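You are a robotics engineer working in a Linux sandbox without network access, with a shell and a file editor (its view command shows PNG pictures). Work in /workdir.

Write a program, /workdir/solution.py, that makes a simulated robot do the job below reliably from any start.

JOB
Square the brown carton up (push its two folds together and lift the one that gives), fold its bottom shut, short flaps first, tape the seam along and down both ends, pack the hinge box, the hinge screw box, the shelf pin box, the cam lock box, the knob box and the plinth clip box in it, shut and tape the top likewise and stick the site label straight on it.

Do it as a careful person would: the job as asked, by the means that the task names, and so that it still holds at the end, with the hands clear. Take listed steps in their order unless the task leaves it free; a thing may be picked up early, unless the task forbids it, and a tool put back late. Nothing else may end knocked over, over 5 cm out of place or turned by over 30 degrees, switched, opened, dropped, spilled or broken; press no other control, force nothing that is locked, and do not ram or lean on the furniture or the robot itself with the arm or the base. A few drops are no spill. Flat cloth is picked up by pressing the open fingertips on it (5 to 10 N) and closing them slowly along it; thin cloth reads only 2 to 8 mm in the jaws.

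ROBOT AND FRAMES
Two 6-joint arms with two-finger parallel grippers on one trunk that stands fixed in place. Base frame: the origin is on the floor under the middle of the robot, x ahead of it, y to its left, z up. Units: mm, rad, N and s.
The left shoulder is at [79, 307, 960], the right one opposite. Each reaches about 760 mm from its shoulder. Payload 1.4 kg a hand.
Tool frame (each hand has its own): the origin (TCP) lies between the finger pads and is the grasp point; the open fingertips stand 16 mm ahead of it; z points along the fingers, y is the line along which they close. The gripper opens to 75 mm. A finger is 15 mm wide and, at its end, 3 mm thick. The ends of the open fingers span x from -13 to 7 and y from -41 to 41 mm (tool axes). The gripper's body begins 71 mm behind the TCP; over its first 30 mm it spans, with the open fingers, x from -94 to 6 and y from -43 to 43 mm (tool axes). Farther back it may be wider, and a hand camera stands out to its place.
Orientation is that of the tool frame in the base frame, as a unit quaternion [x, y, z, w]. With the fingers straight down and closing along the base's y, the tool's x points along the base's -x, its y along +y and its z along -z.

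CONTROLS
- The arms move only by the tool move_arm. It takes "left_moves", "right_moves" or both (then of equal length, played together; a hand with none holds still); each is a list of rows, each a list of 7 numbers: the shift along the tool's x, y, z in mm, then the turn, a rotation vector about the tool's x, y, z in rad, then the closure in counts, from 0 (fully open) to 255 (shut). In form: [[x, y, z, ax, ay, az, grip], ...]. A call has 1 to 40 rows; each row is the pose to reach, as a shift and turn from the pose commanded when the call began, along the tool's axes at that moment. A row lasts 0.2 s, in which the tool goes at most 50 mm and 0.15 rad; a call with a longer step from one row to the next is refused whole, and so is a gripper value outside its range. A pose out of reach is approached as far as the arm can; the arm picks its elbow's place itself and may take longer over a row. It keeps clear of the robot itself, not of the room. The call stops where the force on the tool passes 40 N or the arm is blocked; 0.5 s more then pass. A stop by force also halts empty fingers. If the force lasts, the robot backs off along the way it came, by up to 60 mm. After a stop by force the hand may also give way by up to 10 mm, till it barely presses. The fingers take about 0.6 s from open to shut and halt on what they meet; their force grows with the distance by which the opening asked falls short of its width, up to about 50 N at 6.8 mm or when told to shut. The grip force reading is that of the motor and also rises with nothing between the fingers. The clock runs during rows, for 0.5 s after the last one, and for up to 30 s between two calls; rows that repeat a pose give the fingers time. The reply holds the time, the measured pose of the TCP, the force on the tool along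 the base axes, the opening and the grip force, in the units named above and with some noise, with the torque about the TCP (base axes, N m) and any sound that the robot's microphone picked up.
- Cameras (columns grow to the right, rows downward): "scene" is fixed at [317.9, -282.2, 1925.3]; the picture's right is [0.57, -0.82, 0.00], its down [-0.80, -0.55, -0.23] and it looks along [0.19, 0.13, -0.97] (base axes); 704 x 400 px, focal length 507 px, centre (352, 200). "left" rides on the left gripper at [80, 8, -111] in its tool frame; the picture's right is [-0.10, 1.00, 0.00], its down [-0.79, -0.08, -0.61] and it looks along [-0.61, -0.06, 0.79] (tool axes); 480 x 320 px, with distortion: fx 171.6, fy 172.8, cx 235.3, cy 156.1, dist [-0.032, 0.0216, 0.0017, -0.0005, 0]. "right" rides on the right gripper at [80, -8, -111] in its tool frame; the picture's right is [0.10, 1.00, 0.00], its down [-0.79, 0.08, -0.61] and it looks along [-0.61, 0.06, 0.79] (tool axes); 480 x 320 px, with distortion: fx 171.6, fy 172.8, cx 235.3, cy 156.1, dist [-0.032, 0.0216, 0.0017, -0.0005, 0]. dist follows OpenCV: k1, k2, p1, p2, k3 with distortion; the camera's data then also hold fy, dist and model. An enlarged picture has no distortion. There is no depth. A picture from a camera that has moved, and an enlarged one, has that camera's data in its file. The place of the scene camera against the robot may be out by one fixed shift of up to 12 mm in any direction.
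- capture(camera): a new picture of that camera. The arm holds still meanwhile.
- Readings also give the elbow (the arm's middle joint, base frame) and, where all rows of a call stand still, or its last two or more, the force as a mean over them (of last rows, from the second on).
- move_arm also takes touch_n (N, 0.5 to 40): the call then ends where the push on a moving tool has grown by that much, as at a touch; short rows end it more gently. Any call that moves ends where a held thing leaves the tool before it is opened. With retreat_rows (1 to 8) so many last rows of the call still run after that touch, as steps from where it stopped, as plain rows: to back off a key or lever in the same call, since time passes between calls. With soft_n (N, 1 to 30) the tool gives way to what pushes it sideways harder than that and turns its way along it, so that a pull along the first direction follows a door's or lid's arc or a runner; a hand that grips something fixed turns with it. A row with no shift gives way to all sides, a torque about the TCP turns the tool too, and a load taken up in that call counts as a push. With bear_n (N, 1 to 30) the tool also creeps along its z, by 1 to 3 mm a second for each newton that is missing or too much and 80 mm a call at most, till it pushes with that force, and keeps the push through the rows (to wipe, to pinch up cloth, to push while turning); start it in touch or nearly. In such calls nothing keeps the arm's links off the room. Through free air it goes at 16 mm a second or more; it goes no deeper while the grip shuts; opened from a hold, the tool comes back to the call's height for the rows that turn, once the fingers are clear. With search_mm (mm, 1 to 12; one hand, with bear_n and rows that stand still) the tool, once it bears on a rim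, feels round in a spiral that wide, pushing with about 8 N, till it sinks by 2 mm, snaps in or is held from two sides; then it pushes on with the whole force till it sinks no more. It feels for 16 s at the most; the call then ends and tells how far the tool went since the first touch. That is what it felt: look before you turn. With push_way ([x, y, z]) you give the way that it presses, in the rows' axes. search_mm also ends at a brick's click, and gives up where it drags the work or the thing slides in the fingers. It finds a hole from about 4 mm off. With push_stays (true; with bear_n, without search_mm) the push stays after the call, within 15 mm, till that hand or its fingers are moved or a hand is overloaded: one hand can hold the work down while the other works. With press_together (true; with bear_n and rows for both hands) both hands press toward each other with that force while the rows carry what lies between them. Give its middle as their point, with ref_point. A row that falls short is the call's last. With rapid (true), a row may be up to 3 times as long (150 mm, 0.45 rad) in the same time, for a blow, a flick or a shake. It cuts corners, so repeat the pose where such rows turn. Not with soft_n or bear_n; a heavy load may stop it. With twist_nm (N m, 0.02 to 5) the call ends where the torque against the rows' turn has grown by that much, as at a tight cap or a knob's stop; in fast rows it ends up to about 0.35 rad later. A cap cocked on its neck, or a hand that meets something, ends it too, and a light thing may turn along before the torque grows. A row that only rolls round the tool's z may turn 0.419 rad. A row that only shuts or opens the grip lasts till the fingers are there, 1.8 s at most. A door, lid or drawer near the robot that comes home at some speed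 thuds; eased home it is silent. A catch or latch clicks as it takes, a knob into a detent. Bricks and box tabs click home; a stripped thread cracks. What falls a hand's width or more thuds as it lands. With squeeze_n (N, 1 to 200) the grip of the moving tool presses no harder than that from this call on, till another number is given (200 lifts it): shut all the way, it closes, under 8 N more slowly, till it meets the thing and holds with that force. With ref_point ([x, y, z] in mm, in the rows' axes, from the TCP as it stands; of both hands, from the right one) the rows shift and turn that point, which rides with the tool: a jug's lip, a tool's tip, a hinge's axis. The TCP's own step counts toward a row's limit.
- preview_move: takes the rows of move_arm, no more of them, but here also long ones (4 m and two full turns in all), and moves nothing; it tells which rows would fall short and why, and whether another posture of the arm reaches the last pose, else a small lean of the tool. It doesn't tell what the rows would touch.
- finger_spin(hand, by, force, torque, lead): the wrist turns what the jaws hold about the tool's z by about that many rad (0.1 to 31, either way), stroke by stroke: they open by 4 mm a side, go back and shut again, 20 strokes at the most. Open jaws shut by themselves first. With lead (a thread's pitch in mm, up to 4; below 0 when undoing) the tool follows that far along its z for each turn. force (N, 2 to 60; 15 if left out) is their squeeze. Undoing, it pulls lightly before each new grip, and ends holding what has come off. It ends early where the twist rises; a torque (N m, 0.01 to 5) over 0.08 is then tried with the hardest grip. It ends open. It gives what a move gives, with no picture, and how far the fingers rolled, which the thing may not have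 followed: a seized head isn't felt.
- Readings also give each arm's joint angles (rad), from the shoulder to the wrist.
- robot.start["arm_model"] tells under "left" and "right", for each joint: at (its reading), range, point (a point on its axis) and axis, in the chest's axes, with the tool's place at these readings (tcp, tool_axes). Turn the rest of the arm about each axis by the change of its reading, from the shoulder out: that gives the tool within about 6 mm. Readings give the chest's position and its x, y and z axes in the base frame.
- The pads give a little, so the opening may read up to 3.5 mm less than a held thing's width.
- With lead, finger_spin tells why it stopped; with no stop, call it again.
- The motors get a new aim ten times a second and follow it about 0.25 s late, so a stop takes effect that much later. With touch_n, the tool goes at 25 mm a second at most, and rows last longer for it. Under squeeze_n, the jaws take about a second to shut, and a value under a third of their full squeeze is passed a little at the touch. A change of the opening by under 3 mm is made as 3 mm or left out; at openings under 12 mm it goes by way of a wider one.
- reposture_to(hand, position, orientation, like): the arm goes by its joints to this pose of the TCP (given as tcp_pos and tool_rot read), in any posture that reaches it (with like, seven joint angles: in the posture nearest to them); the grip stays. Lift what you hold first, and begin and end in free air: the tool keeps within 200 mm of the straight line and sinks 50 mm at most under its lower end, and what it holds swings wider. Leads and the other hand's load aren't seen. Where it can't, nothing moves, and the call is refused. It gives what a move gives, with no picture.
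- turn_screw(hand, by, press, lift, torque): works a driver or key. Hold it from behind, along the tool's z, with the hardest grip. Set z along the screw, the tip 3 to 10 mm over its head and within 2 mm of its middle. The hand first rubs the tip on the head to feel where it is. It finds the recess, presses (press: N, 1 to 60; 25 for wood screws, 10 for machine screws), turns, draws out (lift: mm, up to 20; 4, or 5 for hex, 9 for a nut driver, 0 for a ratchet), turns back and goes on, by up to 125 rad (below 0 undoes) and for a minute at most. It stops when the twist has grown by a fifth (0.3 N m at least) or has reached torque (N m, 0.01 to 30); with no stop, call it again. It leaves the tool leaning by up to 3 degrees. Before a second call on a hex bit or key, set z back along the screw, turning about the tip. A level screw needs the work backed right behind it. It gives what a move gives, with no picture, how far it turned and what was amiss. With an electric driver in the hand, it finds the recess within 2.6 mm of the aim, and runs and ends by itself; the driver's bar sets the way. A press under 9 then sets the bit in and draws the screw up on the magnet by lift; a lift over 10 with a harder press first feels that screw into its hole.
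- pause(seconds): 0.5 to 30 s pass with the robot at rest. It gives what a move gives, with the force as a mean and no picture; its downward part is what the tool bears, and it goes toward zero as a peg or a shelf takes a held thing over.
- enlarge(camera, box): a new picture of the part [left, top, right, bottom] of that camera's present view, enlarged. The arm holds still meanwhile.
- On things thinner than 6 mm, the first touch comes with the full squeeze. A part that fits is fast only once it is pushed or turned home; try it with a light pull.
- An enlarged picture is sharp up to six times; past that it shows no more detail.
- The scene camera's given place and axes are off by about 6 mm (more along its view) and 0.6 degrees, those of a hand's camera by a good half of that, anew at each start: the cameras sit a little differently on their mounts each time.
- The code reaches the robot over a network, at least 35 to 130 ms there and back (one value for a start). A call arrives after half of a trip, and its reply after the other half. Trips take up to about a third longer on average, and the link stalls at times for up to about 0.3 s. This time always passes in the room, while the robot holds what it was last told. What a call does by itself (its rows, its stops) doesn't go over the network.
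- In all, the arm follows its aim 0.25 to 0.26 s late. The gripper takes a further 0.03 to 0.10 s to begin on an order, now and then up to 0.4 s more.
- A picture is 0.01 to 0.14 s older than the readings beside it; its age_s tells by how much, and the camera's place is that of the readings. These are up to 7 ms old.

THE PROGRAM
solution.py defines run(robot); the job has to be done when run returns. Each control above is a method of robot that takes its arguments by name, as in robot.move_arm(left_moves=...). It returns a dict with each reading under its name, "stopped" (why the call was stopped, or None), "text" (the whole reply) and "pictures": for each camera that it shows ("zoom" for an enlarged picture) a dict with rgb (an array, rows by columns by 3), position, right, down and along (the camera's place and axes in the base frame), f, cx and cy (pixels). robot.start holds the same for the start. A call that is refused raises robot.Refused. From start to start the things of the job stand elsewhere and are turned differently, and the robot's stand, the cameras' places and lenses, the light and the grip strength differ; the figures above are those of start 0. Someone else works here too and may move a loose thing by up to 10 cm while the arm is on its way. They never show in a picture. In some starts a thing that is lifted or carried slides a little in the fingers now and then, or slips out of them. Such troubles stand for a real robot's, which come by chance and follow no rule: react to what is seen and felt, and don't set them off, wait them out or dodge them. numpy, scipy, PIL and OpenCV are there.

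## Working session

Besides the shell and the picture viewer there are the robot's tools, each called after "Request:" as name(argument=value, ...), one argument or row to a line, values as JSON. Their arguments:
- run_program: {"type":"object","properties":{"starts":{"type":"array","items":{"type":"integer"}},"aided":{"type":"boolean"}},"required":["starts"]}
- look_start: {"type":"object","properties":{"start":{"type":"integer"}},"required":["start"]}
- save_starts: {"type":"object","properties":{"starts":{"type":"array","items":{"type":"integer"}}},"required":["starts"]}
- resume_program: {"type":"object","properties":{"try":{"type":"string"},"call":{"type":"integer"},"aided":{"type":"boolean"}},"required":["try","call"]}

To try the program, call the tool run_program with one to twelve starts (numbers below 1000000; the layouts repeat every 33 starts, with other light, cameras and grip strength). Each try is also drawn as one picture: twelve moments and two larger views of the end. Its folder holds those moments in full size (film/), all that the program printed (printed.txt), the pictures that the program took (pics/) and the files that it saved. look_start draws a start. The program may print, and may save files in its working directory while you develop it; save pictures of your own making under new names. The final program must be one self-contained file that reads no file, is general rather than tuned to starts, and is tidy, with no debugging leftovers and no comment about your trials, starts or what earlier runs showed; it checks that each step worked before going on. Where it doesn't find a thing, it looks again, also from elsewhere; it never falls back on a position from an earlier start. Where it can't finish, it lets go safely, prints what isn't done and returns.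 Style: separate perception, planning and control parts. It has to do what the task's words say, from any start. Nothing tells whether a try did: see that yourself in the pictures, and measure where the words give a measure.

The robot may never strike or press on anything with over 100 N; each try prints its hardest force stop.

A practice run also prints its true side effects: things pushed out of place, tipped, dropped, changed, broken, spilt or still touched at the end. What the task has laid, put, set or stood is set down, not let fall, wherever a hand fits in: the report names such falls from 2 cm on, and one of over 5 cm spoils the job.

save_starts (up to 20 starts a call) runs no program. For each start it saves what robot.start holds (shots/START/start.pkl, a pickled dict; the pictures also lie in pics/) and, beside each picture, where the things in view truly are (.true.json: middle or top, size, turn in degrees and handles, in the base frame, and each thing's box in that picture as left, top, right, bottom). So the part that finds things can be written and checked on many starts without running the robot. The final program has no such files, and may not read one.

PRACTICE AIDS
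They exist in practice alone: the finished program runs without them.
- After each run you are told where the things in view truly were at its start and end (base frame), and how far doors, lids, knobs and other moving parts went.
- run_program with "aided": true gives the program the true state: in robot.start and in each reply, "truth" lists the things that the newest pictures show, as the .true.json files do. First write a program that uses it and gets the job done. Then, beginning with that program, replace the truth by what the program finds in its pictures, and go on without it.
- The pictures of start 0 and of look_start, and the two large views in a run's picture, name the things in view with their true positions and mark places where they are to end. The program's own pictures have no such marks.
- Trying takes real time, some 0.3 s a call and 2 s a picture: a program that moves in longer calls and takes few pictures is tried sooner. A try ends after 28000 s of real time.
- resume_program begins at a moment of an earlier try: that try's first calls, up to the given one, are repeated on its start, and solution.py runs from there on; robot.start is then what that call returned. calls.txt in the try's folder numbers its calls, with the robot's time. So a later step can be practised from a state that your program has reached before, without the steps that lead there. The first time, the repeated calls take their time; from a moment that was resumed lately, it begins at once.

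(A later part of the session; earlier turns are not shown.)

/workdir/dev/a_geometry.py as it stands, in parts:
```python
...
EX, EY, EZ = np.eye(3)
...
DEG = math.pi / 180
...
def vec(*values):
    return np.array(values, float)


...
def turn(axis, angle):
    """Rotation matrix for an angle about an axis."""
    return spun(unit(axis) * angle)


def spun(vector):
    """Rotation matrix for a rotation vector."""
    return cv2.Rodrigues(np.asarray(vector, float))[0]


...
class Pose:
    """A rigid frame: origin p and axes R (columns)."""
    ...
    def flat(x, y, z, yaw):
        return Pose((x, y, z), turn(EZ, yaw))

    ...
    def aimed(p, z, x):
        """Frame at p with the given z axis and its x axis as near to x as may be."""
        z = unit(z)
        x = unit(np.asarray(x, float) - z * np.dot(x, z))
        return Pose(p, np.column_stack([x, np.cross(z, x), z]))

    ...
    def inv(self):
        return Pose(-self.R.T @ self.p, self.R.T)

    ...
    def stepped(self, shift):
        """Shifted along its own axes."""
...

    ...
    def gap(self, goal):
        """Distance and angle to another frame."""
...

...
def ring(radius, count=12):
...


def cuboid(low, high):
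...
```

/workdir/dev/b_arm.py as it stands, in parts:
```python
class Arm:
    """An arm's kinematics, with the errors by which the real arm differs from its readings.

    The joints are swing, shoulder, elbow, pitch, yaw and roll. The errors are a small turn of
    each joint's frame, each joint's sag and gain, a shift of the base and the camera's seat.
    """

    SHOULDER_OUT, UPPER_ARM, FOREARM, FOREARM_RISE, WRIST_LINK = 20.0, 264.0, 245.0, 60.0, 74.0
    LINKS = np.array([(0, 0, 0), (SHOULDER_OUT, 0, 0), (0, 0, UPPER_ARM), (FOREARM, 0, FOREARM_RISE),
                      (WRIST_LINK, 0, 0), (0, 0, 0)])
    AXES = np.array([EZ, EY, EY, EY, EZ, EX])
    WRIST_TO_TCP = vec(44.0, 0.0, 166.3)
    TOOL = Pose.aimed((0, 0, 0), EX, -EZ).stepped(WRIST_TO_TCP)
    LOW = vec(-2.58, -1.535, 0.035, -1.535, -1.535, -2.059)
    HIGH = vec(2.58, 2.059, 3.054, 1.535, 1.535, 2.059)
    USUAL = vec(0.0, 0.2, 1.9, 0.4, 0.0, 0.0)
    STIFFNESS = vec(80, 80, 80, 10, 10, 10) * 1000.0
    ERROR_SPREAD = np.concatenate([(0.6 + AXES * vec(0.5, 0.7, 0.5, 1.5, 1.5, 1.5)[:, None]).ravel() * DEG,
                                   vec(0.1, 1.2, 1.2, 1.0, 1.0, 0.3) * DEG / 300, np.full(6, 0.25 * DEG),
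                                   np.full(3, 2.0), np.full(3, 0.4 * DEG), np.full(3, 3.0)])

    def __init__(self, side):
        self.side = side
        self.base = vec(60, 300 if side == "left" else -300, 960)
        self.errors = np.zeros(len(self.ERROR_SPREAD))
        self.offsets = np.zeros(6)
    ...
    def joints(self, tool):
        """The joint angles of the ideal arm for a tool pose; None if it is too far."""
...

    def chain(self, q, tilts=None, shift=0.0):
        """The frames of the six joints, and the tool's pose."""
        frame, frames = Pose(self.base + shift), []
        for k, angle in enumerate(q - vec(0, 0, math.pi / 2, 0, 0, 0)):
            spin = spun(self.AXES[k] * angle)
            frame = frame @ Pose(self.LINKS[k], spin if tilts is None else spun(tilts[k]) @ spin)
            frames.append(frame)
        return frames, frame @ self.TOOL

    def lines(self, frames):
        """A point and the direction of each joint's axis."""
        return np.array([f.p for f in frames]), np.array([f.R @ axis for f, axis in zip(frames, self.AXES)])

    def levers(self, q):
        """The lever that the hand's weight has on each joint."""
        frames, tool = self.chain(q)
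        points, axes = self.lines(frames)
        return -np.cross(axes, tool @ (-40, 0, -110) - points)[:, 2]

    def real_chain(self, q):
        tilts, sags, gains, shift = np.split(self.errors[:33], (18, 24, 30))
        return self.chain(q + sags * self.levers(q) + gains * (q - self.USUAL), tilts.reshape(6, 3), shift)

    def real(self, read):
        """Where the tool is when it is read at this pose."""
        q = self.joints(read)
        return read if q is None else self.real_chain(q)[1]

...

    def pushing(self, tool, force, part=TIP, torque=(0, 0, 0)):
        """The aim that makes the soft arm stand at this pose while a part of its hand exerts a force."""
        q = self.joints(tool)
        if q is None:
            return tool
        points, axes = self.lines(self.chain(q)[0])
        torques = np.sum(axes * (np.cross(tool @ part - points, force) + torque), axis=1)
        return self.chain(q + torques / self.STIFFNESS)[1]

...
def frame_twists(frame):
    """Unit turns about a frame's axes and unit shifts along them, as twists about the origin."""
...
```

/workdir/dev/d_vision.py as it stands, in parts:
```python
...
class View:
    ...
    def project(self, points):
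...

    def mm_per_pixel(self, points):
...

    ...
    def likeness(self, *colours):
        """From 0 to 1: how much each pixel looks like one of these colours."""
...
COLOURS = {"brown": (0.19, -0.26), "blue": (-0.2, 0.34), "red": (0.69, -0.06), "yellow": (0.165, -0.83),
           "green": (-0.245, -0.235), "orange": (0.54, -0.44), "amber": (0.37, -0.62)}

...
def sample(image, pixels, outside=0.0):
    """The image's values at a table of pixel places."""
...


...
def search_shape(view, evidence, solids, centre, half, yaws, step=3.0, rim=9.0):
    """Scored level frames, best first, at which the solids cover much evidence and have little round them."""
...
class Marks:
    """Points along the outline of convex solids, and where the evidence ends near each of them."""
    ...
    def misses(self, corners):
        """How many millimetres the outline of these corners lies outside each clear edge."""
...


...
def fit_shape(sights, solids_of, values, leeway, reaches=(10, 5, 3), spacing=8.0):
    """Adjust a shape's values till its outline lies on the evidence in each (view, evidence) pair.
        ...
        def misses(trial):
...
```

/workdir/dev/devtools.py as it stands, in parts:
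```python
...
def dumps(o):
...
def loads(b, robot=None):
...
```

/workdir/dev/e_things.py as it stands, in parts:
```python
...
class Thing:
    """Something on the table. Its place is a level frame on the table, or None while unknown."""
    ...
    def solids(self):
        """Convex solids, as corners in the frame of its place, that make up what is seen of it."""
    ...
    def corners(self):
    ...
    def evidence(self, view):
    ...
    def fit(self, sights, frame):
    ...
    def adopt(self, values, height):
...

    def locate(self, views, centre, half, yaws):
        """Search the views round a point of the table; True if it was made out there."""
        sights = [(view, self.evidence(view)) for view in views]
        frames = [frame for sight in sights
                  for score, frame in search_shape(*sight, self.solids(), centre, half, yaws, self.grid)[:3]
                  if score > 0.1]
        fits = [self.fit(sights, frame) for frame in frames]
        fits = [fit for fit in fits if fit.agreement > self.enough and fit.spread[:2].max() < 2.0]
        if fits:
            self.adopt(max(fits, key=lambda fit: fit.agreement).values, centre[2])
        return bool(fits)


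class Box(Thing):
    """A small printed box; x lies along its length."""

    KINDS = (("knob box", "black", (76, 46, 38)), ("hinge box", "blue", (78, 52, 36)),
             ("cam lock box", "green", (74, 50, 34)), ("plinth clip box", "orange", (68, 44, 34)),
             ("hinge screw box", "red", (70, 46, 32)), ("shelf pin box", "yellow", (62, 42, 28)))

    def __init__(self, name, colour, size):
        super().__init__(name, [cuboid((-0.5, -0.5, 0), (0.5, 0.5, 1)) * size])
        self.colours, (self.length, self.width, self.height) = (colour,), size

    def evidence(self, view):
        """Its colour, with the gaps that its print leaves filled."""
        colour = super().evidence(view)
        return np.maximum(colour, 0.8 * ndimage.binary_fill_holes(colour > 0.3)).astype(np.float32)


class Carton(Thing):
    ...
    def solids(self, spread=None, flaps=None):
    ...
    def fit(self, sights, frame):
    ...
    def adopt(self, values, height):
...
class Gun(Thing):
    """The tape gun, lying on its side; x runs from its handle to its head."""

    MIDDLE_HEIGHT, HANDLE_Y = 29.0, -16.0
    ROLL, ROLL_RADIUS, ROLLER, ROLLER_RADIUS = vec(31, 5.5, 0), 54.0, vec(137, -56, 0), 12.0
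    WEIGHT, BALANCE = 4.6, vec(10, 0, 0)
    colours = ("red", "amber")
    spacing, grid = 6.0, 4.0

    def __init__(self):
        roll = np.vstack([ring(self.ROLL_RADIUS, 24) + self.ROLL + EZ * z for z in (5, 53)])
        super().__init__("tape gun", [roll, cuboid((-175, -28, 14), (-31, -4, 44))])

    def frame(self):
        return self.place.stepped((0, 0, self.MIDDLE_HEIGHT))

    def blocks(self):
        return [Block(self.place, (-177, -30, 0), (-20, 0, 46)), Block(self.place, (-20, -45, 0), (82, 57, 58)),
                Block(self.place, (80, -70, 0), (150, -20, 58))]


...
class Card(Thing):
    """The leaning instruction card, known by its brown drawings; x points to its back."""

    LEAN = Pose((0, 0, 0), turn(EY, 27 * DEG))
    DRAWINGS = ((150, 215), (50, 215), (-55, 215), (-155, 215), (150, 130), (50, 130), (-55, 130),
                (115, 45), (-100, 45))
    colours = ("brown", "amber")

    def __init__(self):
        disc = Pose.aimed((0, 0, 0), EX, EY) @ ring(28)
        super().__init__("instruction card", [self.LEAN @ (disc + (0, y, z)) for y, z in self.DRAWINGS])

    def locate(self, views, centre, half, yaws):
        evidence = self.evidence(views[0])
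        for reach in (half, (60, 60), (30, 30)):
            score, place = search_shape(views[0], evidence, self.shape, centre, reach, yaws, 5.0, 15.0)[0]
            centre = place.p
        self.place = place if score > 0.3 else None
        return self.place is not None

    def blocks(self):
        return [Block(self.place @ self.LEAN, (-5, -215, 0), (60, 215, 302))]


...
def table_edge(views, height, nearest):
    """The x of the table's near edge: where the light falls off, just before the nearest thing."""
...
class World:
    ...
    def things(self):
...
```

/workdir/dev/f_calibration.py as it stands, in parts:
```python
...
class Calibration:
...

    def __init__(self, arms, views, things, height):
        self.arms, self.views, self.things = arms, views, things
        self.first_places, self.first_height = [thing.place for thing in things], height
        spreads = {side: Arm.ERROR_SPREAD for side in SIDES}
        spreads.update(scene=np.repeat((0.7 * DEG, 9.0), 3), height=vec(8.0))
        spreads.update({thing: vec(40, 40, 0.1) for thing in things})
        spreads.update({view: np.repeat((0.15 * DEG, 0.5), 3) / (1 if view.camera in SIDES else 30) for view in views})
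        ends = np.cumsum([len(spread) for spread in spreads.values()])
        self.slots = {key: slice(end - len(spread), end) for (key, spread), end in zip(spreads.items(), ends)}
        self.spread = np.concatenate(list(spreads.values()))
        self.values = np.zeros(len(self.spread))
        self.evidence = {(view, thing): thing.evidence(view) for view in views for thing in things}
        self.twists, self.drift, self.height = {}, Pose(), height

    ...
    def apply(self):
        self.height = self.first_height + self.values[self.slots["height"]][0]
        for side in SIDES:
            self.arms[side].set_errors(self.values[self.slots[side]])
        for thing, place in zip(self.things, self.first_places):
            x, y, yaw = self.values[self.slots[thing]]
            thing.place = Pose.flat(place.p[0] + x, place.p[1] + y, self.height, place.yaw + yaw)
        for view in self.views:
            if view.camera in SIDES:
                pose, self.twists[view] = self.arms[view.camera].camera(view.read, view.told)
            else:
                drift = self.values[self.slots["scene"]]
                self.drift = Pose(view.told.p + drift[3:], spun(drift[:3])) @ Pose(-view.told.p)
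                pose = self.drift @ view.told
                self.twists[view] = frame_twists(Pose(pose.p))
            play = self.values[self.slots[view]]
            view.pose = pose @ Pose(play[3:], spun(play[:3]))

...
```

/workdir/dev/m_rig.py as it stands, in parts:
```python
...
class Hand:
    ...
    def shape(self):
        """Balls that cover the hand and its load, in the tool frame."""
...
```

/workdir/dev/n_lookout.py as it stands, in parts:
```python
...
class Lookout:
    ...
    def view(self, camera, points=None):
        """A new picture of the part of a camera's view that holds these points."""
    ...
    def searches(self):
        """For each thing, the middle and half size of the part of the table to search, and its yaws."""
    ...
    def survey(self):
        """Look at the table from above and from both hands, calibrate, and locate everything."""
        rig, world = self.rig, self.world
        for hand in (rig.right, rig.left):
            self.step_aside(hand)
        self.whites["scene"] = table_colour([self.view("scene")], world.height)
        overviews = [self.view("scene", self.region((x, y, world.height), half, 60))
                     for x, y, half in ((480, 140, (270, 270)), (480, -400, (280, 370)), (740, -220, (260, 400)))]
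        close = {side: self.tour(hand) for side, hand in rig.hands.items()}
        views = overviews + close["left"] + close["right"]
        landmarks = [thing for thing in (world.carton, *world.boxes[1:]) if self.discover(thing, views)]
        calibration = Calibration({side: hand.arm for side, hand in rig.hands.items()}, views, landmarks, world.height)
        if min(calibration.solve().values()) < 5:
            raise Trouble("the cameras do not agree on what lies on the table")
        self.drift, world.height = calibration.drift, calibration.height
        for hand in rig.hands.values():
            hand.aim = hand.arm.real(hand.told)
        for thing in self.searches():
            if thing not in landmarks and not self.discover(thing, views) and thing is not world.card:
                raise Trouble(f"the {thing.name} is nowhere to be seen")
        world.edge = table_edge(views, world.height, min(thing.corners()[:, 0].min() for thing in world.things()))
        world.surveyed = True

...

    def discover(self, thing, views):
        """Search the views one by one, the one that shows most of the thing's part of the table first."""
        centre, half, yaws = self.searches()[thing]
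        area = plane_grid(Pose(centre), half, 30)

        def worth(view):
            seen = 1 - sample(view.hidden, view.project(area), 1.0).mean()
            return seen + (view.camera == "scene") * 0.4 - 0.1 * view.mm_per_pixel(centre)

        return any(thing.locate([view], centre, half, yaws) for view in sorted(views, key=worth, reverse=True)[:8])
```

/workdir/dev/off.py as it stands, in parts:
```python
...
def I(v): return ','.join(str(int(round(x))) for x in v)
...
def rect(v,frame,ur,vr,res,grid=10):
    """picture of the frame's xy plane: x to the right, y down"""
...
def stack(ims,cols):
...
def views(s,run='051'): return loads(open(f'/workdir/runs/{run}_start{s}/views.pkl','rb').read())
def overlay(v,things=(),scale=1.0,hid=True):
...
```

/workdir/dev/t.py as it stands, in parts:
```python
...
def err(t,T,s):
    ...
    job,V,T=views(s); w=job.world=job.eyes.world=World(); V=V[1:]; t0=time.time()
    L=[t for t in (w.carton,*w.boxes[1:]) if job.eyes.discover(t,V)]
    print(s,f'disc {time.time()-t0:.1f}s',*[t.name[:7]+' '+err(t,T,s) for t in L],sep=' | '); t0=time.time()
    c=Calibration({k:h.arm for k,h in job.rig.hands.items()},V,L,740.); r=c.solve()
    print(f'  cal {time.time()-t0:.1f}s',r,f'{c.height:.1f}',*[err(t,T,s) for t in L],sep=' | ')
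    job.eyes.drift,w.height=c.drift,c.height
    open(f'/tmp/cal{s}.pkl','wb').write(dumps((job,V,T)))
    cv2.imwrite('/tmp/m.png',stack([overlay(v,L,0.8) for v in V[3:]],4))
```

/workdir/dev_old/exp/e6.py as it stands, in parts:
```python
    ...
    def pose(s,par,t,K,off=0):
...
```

View /tmp/m.png

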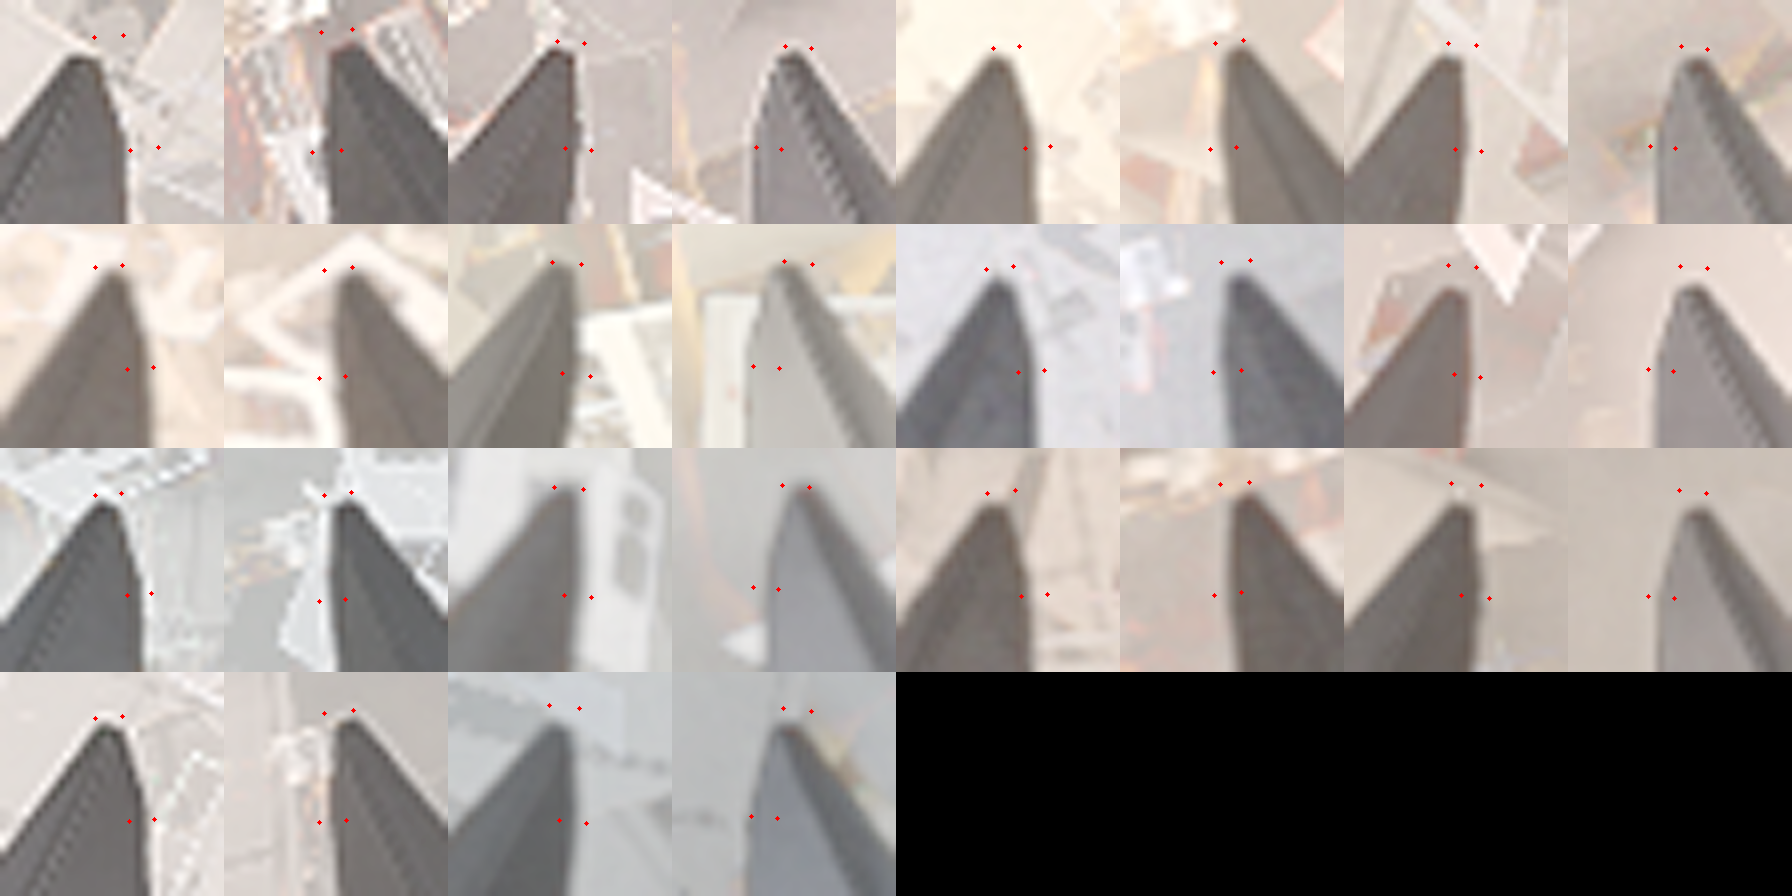

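```bash
cd /workdir/dev; python3 - <<'E'
s=open('b_arm.py').read()
def sub(a,b,new):
    global s
    s=s[:s.index(a)]+new+s[s.index(b):]
sub("    The joints are swing","    SHOULDER_OUT,",'''    The joints are swing, shoulder, elbow, pitch, yaw and roll. The errors are a small turn and
    shift of each joint's frame and of the camera's seat; the joints also sag and have some play.
    """

''')
sub("    ERROR_SPREAD =","    def __init__",'''    SAG, PLAY = vec(0, 0.3, 0, 1.1, 0, 0) * DEG / 300, vec(0, 0.1, 0.25, 0.2, 0.25, 0.15) * DEG
    ERROR_SPREAD = np.ravel(np.array([(0.3, 0.7, 0.5, 7, 3, 2), (0.1, 0.4, 0.1, 0.5, 0.5, 3), (0.1, 0.3, 0.1, 0.5, 0.5, 1),
                                      (0.1, 2.0, 0.1, 1.5, 0.5, 0.5), (0.2, 0.6, 2.0, 1.5, 0.5, 0.5),
                                      (2.5, 0.3, 0.8, 3, 0.5, 0.5), (0.25, 0.25, 0.25, 3, 2.5, 2.5)]) * np.repeat((DEG, 1), 3))

''')
sub("    def chain(","    def lines(",'''    def chain(self, q, errors=None):
        """The frames of the six joints, and the tool's pose."""
        frame, frames = Pose(self.base), []
        for k, angle in enumerate(q - vec(0, 0, math.pi / 2, 0, 0, 0)):
            link = Pose(self.LINKS[k], spun(self.AXES[k] * angle))
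            frame = frame @ (link if errors is None else displaced(link, errors[6 * k:6 * k + 6]))
            frames.append(frame)
        return frames, frame @ self.TOOL

''')
sub("    def levers(","    def real(self",'''    def real_chain(self, q):
        frames, tool = self.chain(q)
        points, axes = self.lines(frames)
        levers = -np.cross(axes, tool @ (-40, 0, -110) - points)[:, 2]
        return self.chain(q + self.SAG * levers + self.PLAY * np.tanh(levers / 10), self.errors)

''')
sub("        q = self.joints(read)\n        frames, tool = self.real_chain(q)","    def pushing",'''        frames, tool = self.real_chain(self.joints(read))
        camera = tool @ displaced(read.inv() @ told, self.errors[36:])
        pairs = zip(frames + [camera], [Pose()] + frames[:-1] + [tool])
        return camera, np.vstack([frame_twists(Pose(frame.p, parent.R)) for frame, parent in pairs])

''')
s+='''

def displaced(frame, error):
    """A frame turned about its origin and shifted by six small values along its parent's axes."""
    return Pose(frame.p + error[3:], spun(error[:3]) @ frame.R)
'''
open('b_arm.py','w').write(s)
s=open('f_calibration.py').read()
sub("                drift = self.values","                self.twists[view] = frame",'''                pose = displaced(view.told, self.values[self.slots["scene"]])
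                self.drift = pose @ view.told.inv()
''')
s=s.replace('''            play = self.values[self.slots[view]]
            view.pose = pose @ Pose(play[3:], spun(play[:3]))''','''            view.pose = pose @ displaced(Pose(), self.values[self.slots[view]])''').replace("(0.15 * DEG, 0.5)","(0.1 * DEG, 0.8)")
open('f_calibration.py','w').write(s)
E
sed -i '/Arm.ERROR_SPREAD\[30:33\]/d; /out.append/d; /    for k in SIDES:$/d' t2.py
(timeout 500 python3 t2.py 0 4 6 7 & timeout 500 python3 t2.py 11 18 9; wait) | cut -c1-3,48-
cat > t5.py <<'E'
from t2 import *
ims=[]; B=collections.defaultdict(list); cards=[]
for s in (0,4,6,7,9,11,18):
    job,V,T=loads(open(f'/tmp/true{s}.pkl','rb').read())
    for v in V:
        for t in job.world.boxes:
            m=Marks(v,t.evidence(v),[t.corners()],3,4); z=m.points(t.shape[0])[m.strong,2]/t.height; e=m.misses(t.corners())
            for k,sel in (('bot',z<0.01),('top',z>0.99),('side',(z>0.01)&(z<0.99))): B[v.camera=='scene',t.colours==('black',),k]+=list(e[sel])
    g=T['red tape gun']; G=Pose.flat(*g['centre'][:2],740,g['yaw']*DEG)
    if s in (0,7,18,11): ims.append(rect(V[1],G.stepped((0,0,53))@Pose(R=turn(EX,math.pi)),(-190,190),(-90,90),0.5))
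    if 'leaflet' in T:
        t=T['leaflet']; C=Pose.flat(*t['centre'][:2],740,(t['yaw']+90)*DEG).stepped((-96.5,0,0))@Pose(R=turn(EY,27*DEG))@Pose.aimed((0,0,0),EX,-EY)
        if s!=4: cards.append(rect(V[2],C,(-250,250),(-320,20),0.66,50)); print(t)
print({k:round(float(np.median(x)),2) for k,x in B.items()})
cv2.imwrite('/tmp/m.png',np.vstack([stack(ims,2),cv2.resize(stack(cards,2),(1520,516))]))
E
python3 t5.py
```

```text
11  mad 0.79 bias 0.36 carton [-1.9 -1.4 -0.7] scene [ 0.8 -0.2 -1.1  8.2  4.4 -0.5]
18  mad 0.65 bias 0.35 carton [-0.5 -0.3 -0.4] scene [-0.4 -0.3 -0.2  2.9  3.7 -8.8]
9 cad 0.87 bias 0.38 carton [-0.  -0.4 -0.1] scene [-0.2 -0.2 -0.2 -3.8 -1.4 -6.3]
0 cad 0.73 bias 0.28 carton [-0.5  0.1 -0.3] scene [ 0.1 -0.   0.3 -7.1 -6.7  1. ]
4 cmad 0.80 bias 0.39 carton [-1.9 -2.2 -0.3] scene [ 0.  -0.1 -0.7  7.4 -1.5  0. ]
6 cmad 0.88 bias 0.47 carton [-0.7 -1.2  0.2] scene [  0.6   0.1  -0.2   8.  -11.1 -11. ]
7 cad 0.75 bias 0.34 carton [-1.1 -0.9 -0.7] scene [  0.6   0.6  -0.3   5.9  -4.  -15.2]
{'name': 'leaflet', 'centre': [773.0, -260.0, 873.0], 'size': [420.0, 193.0, 265.0], 'yaw': -87.0, 'tilt': 0, 'foot_top_z': [740.0, 1005.0]}
{'name': 'leaflet', 'centre': [690.0, -214.0, 873.0], 'size': [420.0, 193.0, 265.0], 'yaw': -73.0, 'tilt': 0, 'foot_top_z': [740.0, 1005.0]}
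{(True, True, 'bot'): -0.33, (True, True, 'top'): 0.59, (True, True, 'side'): 0.37, (True, False, 'bot'): 0.33, (True, False, 'top'): 0.39, (True, False, 'side'): 0.92, (False, True, 'bot'): -0.64, (False, True, 'top'): 1.31, (False, True, 'side'): 0.73, (False, False, 'bot'): 0.52, (False, False, 'top'): 0.97, (False, False, 'side'): 1.38}
```

View /tmp/m.png

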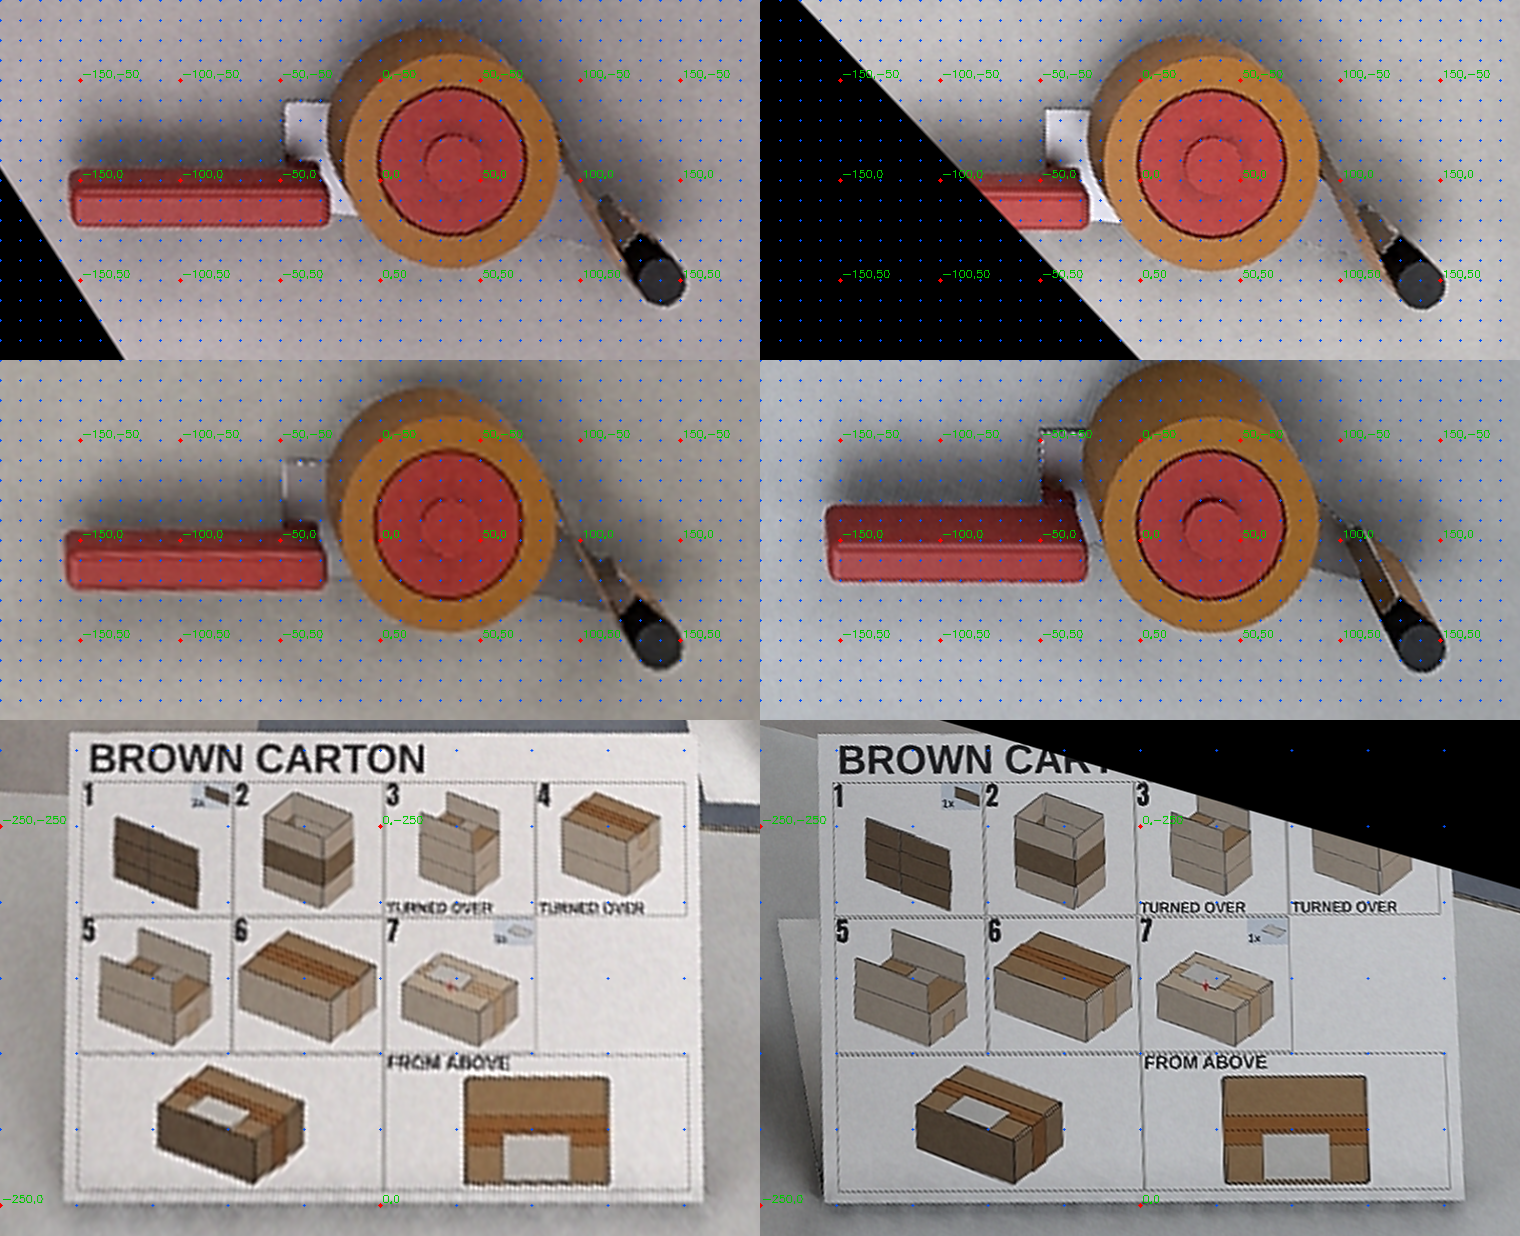

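```bash
cd /workdir/dev; cat > t5.py <<'E'
from t2 import *
R=[];Q=[]
for s in (0,4,6,7,9,11,18):
    job,V,T=loads(open(f'/tmp/true{s}.pkl','rb').read())
    g=T['red tape gun']; G=Pose.flat(*g['centre'][:2],740,g['yaw']*DEG).stepped((4.5,3.5,0))
    W=[v for v in V if v.camera!='left']
    tones=[np.median([sample(t.astype('f4'),v.project(G@(ring(46)+(31,5.5,53)))[None])[0] for t in v.tone],1) for v in (V[1],V[11],V[16])]
    red=[np.median([sample(t.astype('f4'),v.project(G@(ring(26)+(31,5.5,53)))[None])[0] for t in v.tone],1) for v in (V[1],V[16])]
    print(s,[I(t*100) for t in tones+red])
    COLOURS['amber']=(0.36,-0.55)
    f=fit_shape([(v,v.likeness('red','amber')) for v in W],lambda x:[G@np.vstack([ring(x[2],24)+(x[0],x[1],z) for z in x[3:5]]),G@cuboid(x[5:8],x[8:11])],(31,5.5,54,5,53,-160,-27,14,-30,-5,44),[5]*11,(8,5,3,3),6)
    R.append([*f.values,f.agreement*100])
    f=fit_shape([(v,v.likeness('black')) for v in W],lambda x:[G@np.vstack([ring(x[2],10)+(x[0],x[1],z) for z in x[3:5]])],(137,-56,12,5,55),[5]*5,(5,3,3),4)
    Q.append([*f.values,f.agreement*100])
print(np.hstack([R,Q]));print(np.median(np.hstack([R,Q]),0))
E
python3 t5.py
```

```text
0 ['36,-58,-26', '36,-57,-33', '40,-63,-37', '85,-2,-73', '96,-14,-90']
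4 ['36,-65,-24', '36,-74,-25', '38,-65,-29', '87,-4,-72', '94,-14,-85']
6 ['37,-69,-35', '38,-76,-45', '39,-71,-41', '92,-5,-90', '98,-12,-97']
7 ['37,-56,-32', '40,-76,-29', '40,-70,-50', '86,-2,-78', '99,-10,-105']
9 ['40,-76,-38', '40,-64,-45', '40,-60,-40', '101,-8,-95', '93,-13,-84']
11 ['38,-72,-30', '40,-73,-39', '40,-62,-38', '94,-4,-83', '98,-12,-91']
18 ['39,-73,-33', '39,-67,-42', '40,-67,-38', '92,-5,-83', '98,-11,-89']
[[  31.5    6.    52.5    6.5   55.1 -156.1  -29.8   16.5  -29.5   -9.7   45.5   91.4  136.6  -54.2   10.8   15.2   55.6   46.4]
 [  29.6    4.6   53.     6.5   54.9 -159.9  -31.3   18.5  -31.5   -9.8   44.9   85.6  134.6  -55.6   10.5    5.    55.4   22.2]
 [  31.7    6.7   53.9    9.4   53.6 -156.2  -28.8   18.9  -30.9   -9.    46.6   82.   134.9  -53.1   11.9    9.5   55.7   40.4]
 [  31.8    5.2   52.5    6.3   55.4 -155.5  -31.5   17.8  -29.5   -9.1   43.2   91.8  136.5  -55.7   11.3   13.3   54.6   47.5]
 [  34.3    6.9   53.     7.6   55.9 -153.1  -31.5   21.   -30.7   -9.4   44.8   70.7  142.3  -52.9   12.2   -2.    52.8   28.2]
 [  29.6    4.    53.     7.5   54.3 -158.5  -31.3   17.4  -32.   -11.2   45.7   87.6  133.6  -55.3   11.5    5.6   55.8   32.9]
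 [  31.3    4.3   53.7    6.8   53.4 -157.8  -30.    19.5  -30.9   -8.5   45.3   90.3  135.1  -56.    12.3    3.6   54.2   35.8]]
[  31.5    5.2   53.     6.8   54.9 -156.2  -31.3   18.5  -30.9   -9.4   45.3   87.6  135.1  -55.3   11.5    5.6   55.4   35.8]
```

```bash
cd /workdir/dev; cat > ed.py <<'E'
class F:
    def __init__(s,n): s.n='/workdir/dev/'+n; s.s=open(s.n).read()
    def __enter__(s): return s
    def __exit__(s,t,*a):
        if t is None: open(s.n,'w').write(s.s)
    def sub(s,a,b,new):
        i=s.s.index(a); j=s.s.index(b,i) if b else len(s.s); s.s=s.s[:i]+new+s.s[j:]
    def rep(s,a,b,n=1):
        assert s.s.count(a)>=1 and (n==0 or s.s.count(a)==n),(s.s.count(a),a); s.s=s.s.replace(a,b)
E
python3 - <<'E'
from ed import F
with F('d_vision.py') as f:
    f.rep('"amber": (0.37, -0.62)','"amber": (0.385, -0.67), "scarlet": (0.94, -0.08)')
with F('e_things.py') as f:
    f.sub("    def locate(self, views","class Box",'''    def locate(self, views, centre, half, yaws):
        """Search the views round a point of the table; True if it was made out there."""
        sights = [(view, self.evidence(view)) for view in views]
        found = [entry for sight in sights for entry in search_shape(*sight, self.solids(), centre, half, yaws, self.grid)[:2]]
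        fits = [self.fit(sights, frame) for score, frame in sorted(found, key=lambda entry: -entry[0])[:3] if score > 0.1]
        fits = [fit for fit in fits if fit.agreement > self.enough and fit.spread[:2].max() < 2.0]
        self.last = [round(fit.agreement, 2) for fit in fits]  # dev
        if fits:
            self.adopt(max(fits, key=lambda fit: fit.agreement).values, centre[2])
        return bool(fits)

    def sightings(self, views, centre, half, yaws):
        """The best match in each view, as (view, frame); first those that most other views bear out."""
        found = [search_shape(view, self.evidence(view), self.solids(), centre, half, yaws[::2], 1.5 * self.grid)[0]
                 for view in views]
        support = [own + sum(max(score - 0.3, 0) for score, frame in found if place.gap(frame)[0] < 50)
                   for own, place in found]
        return [(views[k], found[k][1]) for k in np.argsort(support)[::-1] if found[k][0] > 0.3]


''')
    f.rep("[cuboid((-0.5, -0.5, 0), (0.5, 0.5, 1)) * size]","[cuboid((-0.5,) * 3, (0.5,) * 3) * np.subtract(size, 1.5) + EZ * size[2] / 2]")
    f.rep('"""A small printed box; x','"""A small printed box with rounded edges; x')
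    f.rep("29.0, -16.0","30.0, -20.0")
    f.rep("vec(31, 5.5, 0), 54.0, vec(137, -56, 0)","vec(31.5, 5, 0), 53.0, vec(136, -55.5, 0)")
    f.rep('("red", "amber")','("scarlet", "amber")')
    f.rep("for z in (5, 53)","for z in (6, 54.5)"); f.rep("cuboid((-175, -28, 14), (-31, -4, 44))","cuboid((-156, -31, 18), (-31, -9, 45))")
    f.rep("(-177, -30, 0)","(-158, -32, 0)")
    f.sub("    DRAWINGS =","    colours",'''    DRAWINGS = ((148, 226), (49, 234), (-52, 237), (-151, 239), (148, 142), (49, 145), (-52, 135), (100, 53), (-102, 49))
''')
with F('n_lookout.py') as f:
    f.sub("    def discover(",None,'''    def discover(self, thing, views, calibrated):
        """Find a thing anywhere in its part of the table; views that are not yet calibrated are used singly."""
        centre, half, yaws = self.searches()[thing]
        sightings = thing.sightings(views, centre, half, yaws)
        for view, frame in sightings[:4]:
            alike = [each for each, seen in sightings if calibrated and seen.gap(frame)[0] < 30 and each is not view]
            if thing.locate([view] + alike, frame.p, (20, 20), yaws):
                return True
        return False
''')
    f.rep("self.discover(thing, views)]","self.discover(thing, views, False)]"); f.rep("self.discover(thing, views) and","self.discover(thing, views, True) and")
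with F('t.py') as f:
    f.rep("discover(t,V)","discover(t,V,False)")
    f.rep("print(s,f'disc","o=[];pr=lambda *a,sep:o.append(sep.join(map(str,a)));pr(s,f'disc"); f.rep("print(f'  cal","pr(f'  cal")
    f.sub("    open(f'/tmp/cal",None,'''    t0=time.time(); R=[(t,job.eyes.discover(t,V,True)) for t in (w.boxes[0],w.gun,w.label,w.card)]
    w.edge=table_edge(V,w.height,min(t.corners()[:,0].min() for t in w.things()))
    pr(f'  rest {time.time()-t0:.1f}s',*[t.name[:7]+' '+(err(t,T,s)+str(getattr(t,'last','')) if ok else 'NONE') for t,ok in R],f'edge {w.edge:.0f}',sep=' | '); print('\\n'.join(o))
    open(f'/tmp/cal{s}.pkl','wb').write(dumps((job,V,T)))
    e=Thing('e',[cuboid((0,-700,0),(0.1,400,0.1))]); e.place=Pose((w.edge,0,w.height))
    cv2.imwrite(f'/tmp/o{s}.png',np.hstack([overlay(V[1],w.things()+[e],0.8),overlay(V[12],w.things()+[e])[:,100:]]))
''')
E
(timeout 500 python3 t.py 0 4 6 7 & timeout 500 python3 t.py 11 18 9; wait) | sed 's/np.int64//g'; python3 ../montage.py /tmp/m.png 2 0.85 /tmp/o{0,4,6,7,9,11,18}.png
```

```text
11 | disc 4.4s | carton -17.4,9.7,-2.7° | hinge b 0.9,43.0,-0.6° | cam loc -16.5,-14.0,7.0° | plinth  -15.5,4.6,1.3° | hinge s -20.6,14.3,5.5° | shelf p -18.7,-21.4,1.2°
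  cal 5.4s | {'left': (8), 'right': (8)} | 741.5 | -10.7,10.5,0.0° | -12.6,8.9,-0.5° | -12.3,7.7,0.5° | -12.5,6.2,0.8° | -12.5,8.3,-0.1° | -12.2,6.6,-0.6°
  rest 5.8s | knob bo 44.5,-176.4,87.9°[np.float64(0.53), np.float64(0.46), np.float64(0.53)] | tape gu -6.0,20.6,0.8°[np.float64(0.5), np.float64(0.5)] | site la -12.2,5.4,-0.4°[np.float64(0.72), np.float64(0.72), np.float64(0.72)] | instruc NONE | edge 240
18 | disc 4.5s | carton 7.9,-8.6,-0.2° | hinge b 6.3,4.5,-0.4° | cam loc -6.3,6.8,-0.9° | plinth  -6.6,5.0,-0.6° | hinge s -8.1,8.3,48.3° | shelf p 10.1,3.5,-0.8°
  cal 4.7s | {'left': (8), 'right': (8)} | 739.5 | -0.1,-0.1,-0.4° | -1.6,2.0,-0.4° | -1.2,0.8,-0.1° | -0.0,-0.1,0.3° | -2.2,-1.5,57.5° | -0.3,-0.1,0.6°
  rest 6.1s | knob bo -1.0,1.1,0.1°[np.float64(0.57), np.float64(0.57), np.float64(0.57)] | tape gu 7.3,-2.1,2.2°[np.float64(0.53), np.float64(0.54), np.float64(0.53)] | site la 0.1,1.6,0.4°[np.float64(0.85), np.float64(0.85), np.float64(0.85)] | instruc NONE | edge 130
9 | disc 5.0s | carton 7.5,11.8,0.2° | hinge b -10.4,24.7,-3.1° | cam loc 10.1,44.8,-4.0° | plinth  4.2,11.9,-0.7° | hinge s -9.1,-1.6,0.1° | shelf p 4.1,11.8,-3.7°
  cal 4.7s | {'left': (8), 'right': (8)} | 740.8 | -0.6,1.3,-0.1° | 0.3,1.4,-0.9° | 6.8,46.1,-9.6° | -0.6,1.1,-0.7° | -0.5,0.7,0.2° | 0.1,0.8,-2.1°
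  rest 7.0s | knob bo -0.8,0.7,1.1°[np.float64(0.47), np.float64(0.47)] | tape gu NONE | site la -0.8,0.3,-0.6°[np.float64(0.77), np.float64(0.77), np.float64(0.77)] | instruc NONE | edge 202
0 | disc 5.0s | carton -7.1,-5.5,0.3° | hinge b 2.4,22.8,0.1° | cam loc -17.8,8.0,1.6° | plinth  -8.6,0.2,4.7° | hinge s 0.6,10.0,-0.9° | shelf p 12.6,18.9,-1.0°
  cal 6.8s | {'left': (8), 'right': (8)} | 741.1 | 1.7,7.1,0.2° | 0.9,4.5,-0.0° | 0.1,5.2,1.3° | 0.3,5.4,0.2° | 1.1,4.8,-0.1° | 0.9,5.0,0.5°
  rest 7.8s | knob bo -0.2,5.0,-0.0°[np.float64(0.8), np.float64(0.8), np.float64(0.8)] | tape gu NONE | site la -1.1,4.9,0.1°[np.float64(0.92), np.float64(0.92), np.float64(0.92)] | instruc ?812,-432,741 4 | edge 350
4 | disc 5.2s | carton -1.2,3.3,0.3° | hinge b -6.9,-7.2,-0.2° | cam loc -5.5,5.0,0.3° | plinth  2.8,-7.5,2.1° | hinge s 17.8,9.1,-0.0° | shelf p 6.5,-9.2,2.7°
  cal 4.9s | {'left': (8), 'right': (8)} | 739.0 | 1.5,1.9,-0.0° | 0.5,4.1,-0.2° | 0.1,3.3,0.2° | 0.2,4.1,0.7° | 1.4,3.0,0.7° | 1.0,2.4,-0.1°
  rest 5.6s | knob bo -0.8,2.4,0.4°[np.float64(0.75), np.float64(0.73), np.float64(0.75)] | tape gu 9.0,5.1,-0.3°[np.float64(0.59), np.float64(0.59), np.float64(0.59)] | site la 0.5,4.0,0.4°[np.float64(0.77), np.float64(0.77), np.float64(0.77)] | instruc NONE | edge 301
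6 | disc 5.1s | carton -4.7,-2.1,0.3° | hinge b 0.2,-19.8,1.4° | cam loc 13.3,-21.5,2.2° | plinth  -7.1,1.2,-0.5° | hinge s 0.5,-7.4,-6.4° | shelf p 1.0,12.4,-2.6°
  cal 4.1s | {'left': (8), 'right': (8)} | 736.9 | 4.7,4.1,0.2° | 3.1,4.8,-0.1° | 5.1,3.9,-0.0° | 3.8,4.0,-0.2° | 4.4,5.3,-0.2° | 4.3,4.6,-0.4°
  rest 4.0s | knob bo 3.9,5.1,-0.8°[np.float64(0.5), np.float64(0.5)] | tape gu 13.1,-0.1,0.0°[np.float64(0.45), np.float64(0.45), np.float64(0.45)] | site la 6.3,0.5,0.6°[np.float64(0.83), np.float64(0.83), np.float64(0.83)] | instruc ?682,-315,737 4 | edge 255
7 | disc 5.1s | carton -1.6,9.9,-4.1° | hinge b 14.7,27.3,-12.7° | cam loc 33.7,-11.5,11.0° | plinth  4.0,13.5,-4.0° | hinge s 2.8,24.4,-1.3° | shelf p -2.7,26.1,-3.2°
  cal 4.4s | {'left': (8), 'right': (8)} | 741.2 | 1.9,4.3,-0.1° | -1.6,6.4,0.7° | -1.0,7.1,0.8° | 0.7,5.2,0.9° | -0.6,3.4,1.1° | 0.1,2.9,0.2°
  rest 5.5s | knob bo -1.5,1.9,1.0°[np.float64(0.57), np.float64(0.57)] | tape gu 11.2,9.2,0.0°[np.float64(0.45)] | site la -1.2,6.2,-0.1°[np.float64(0.73), np.float64(0.73), np.float64(0.73)] | instruc NONE | edge 252
```

View /tmp/m.png

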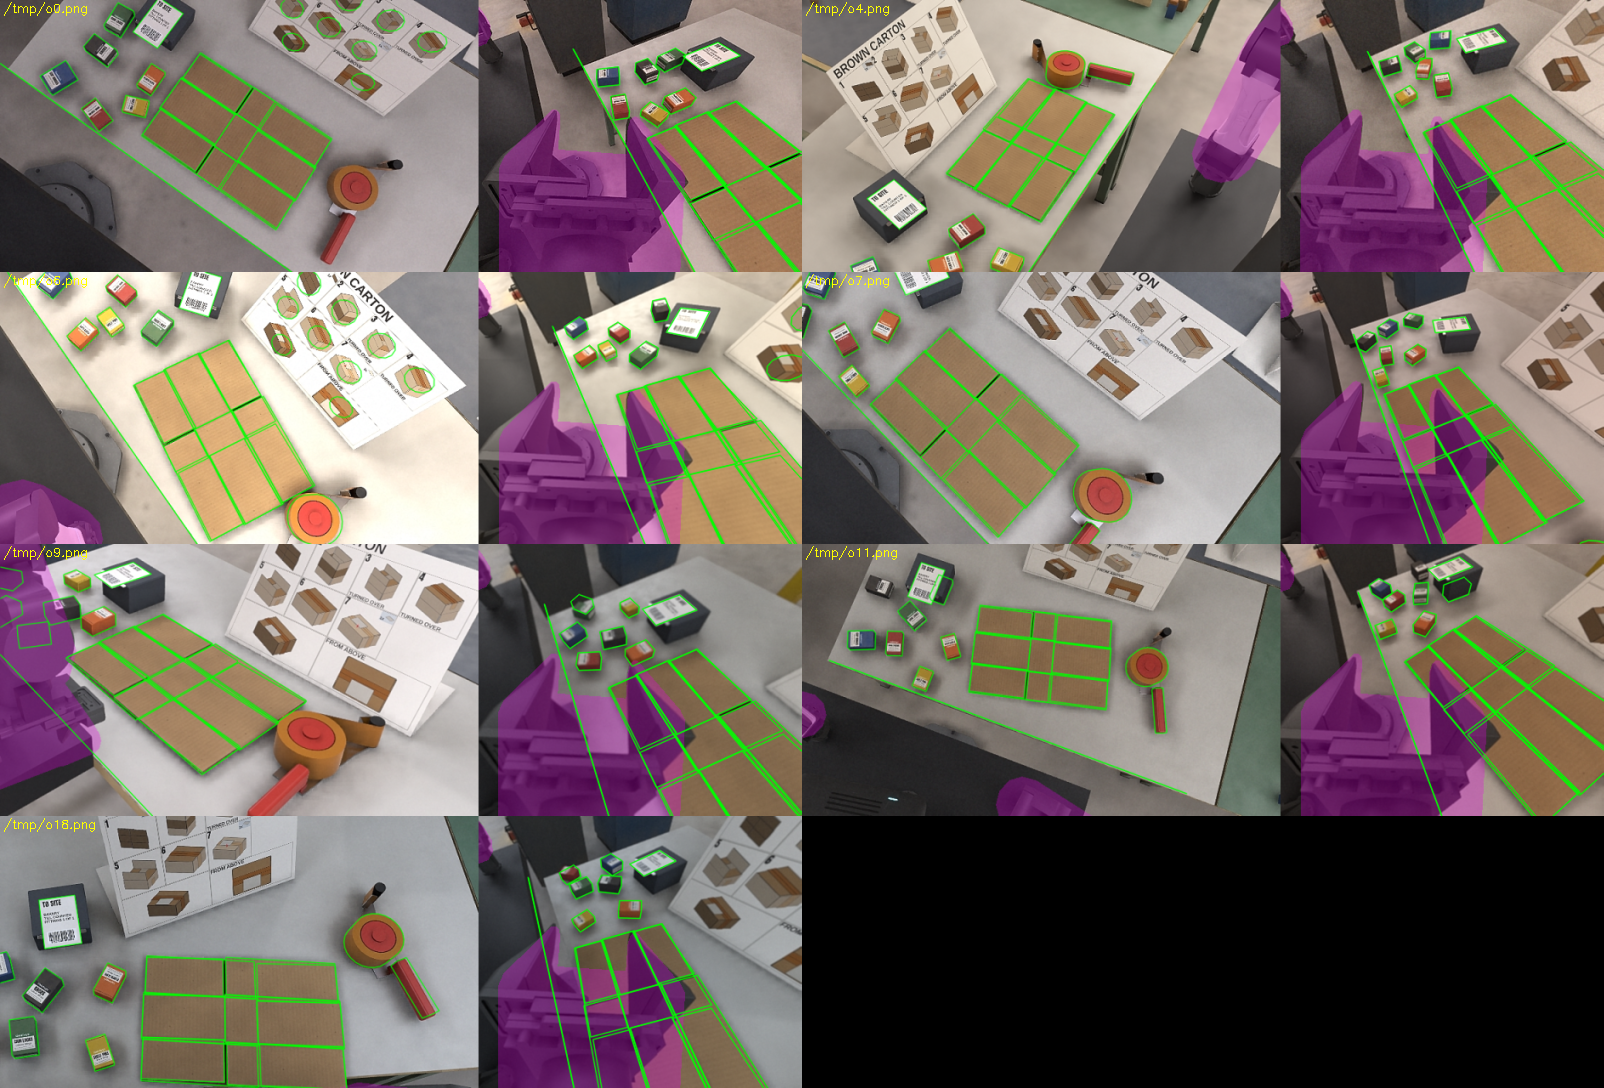

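```bash
cd /workdir/dev; cat > t5.py <<'E'
from t2 import *
ims=[]
def crop(v,P,r,ev):
    c=v.project(P); k=r/v.mm_per_pixel(P); M=np.array([[k/50,0,c[0]-k],[0,k/50,c[1]-k]])
    f=lambda im: cv2.warpAffine(im,M,(100,100),flags=cv2.WARP_INVERSE_MAP|cv2.INTER_LINEAR)
    return np.hstack([f(v.rgb[...,::-1].copy()),f(np.dstack([ev*255]*3).astype('u1'))])
for s in (0,6,9,11):
    job,V,T=loads(open(f'/tmp/true{s}.pkl','rb').read()); w=job.world
    g=T['red tape gun']; w.gun.place=Pose.flat(*g['centre'][:2],740,g['yaw']*DEG).stepped((-20,3.5,0))
    for t,r in ((w.boxes[0],60),(w.boxes[2],60),(w.gun,130)):
        P=t.place@vec(0,0,20); W=[v for v in V if sample(v.hidden,v.project(P)[None,None],1.)[0,0]<.5]
        W=[W[k] for k in np.linspace(0,len(W)-1,8).astype(int)]
        ims+=[crop(v,P,r,t.evidence(v)) for v in W]
cv2.imwrite('/tmp/m.png',stack(ims,8))
E
python3 t5.py
```

```text
(no output)
```

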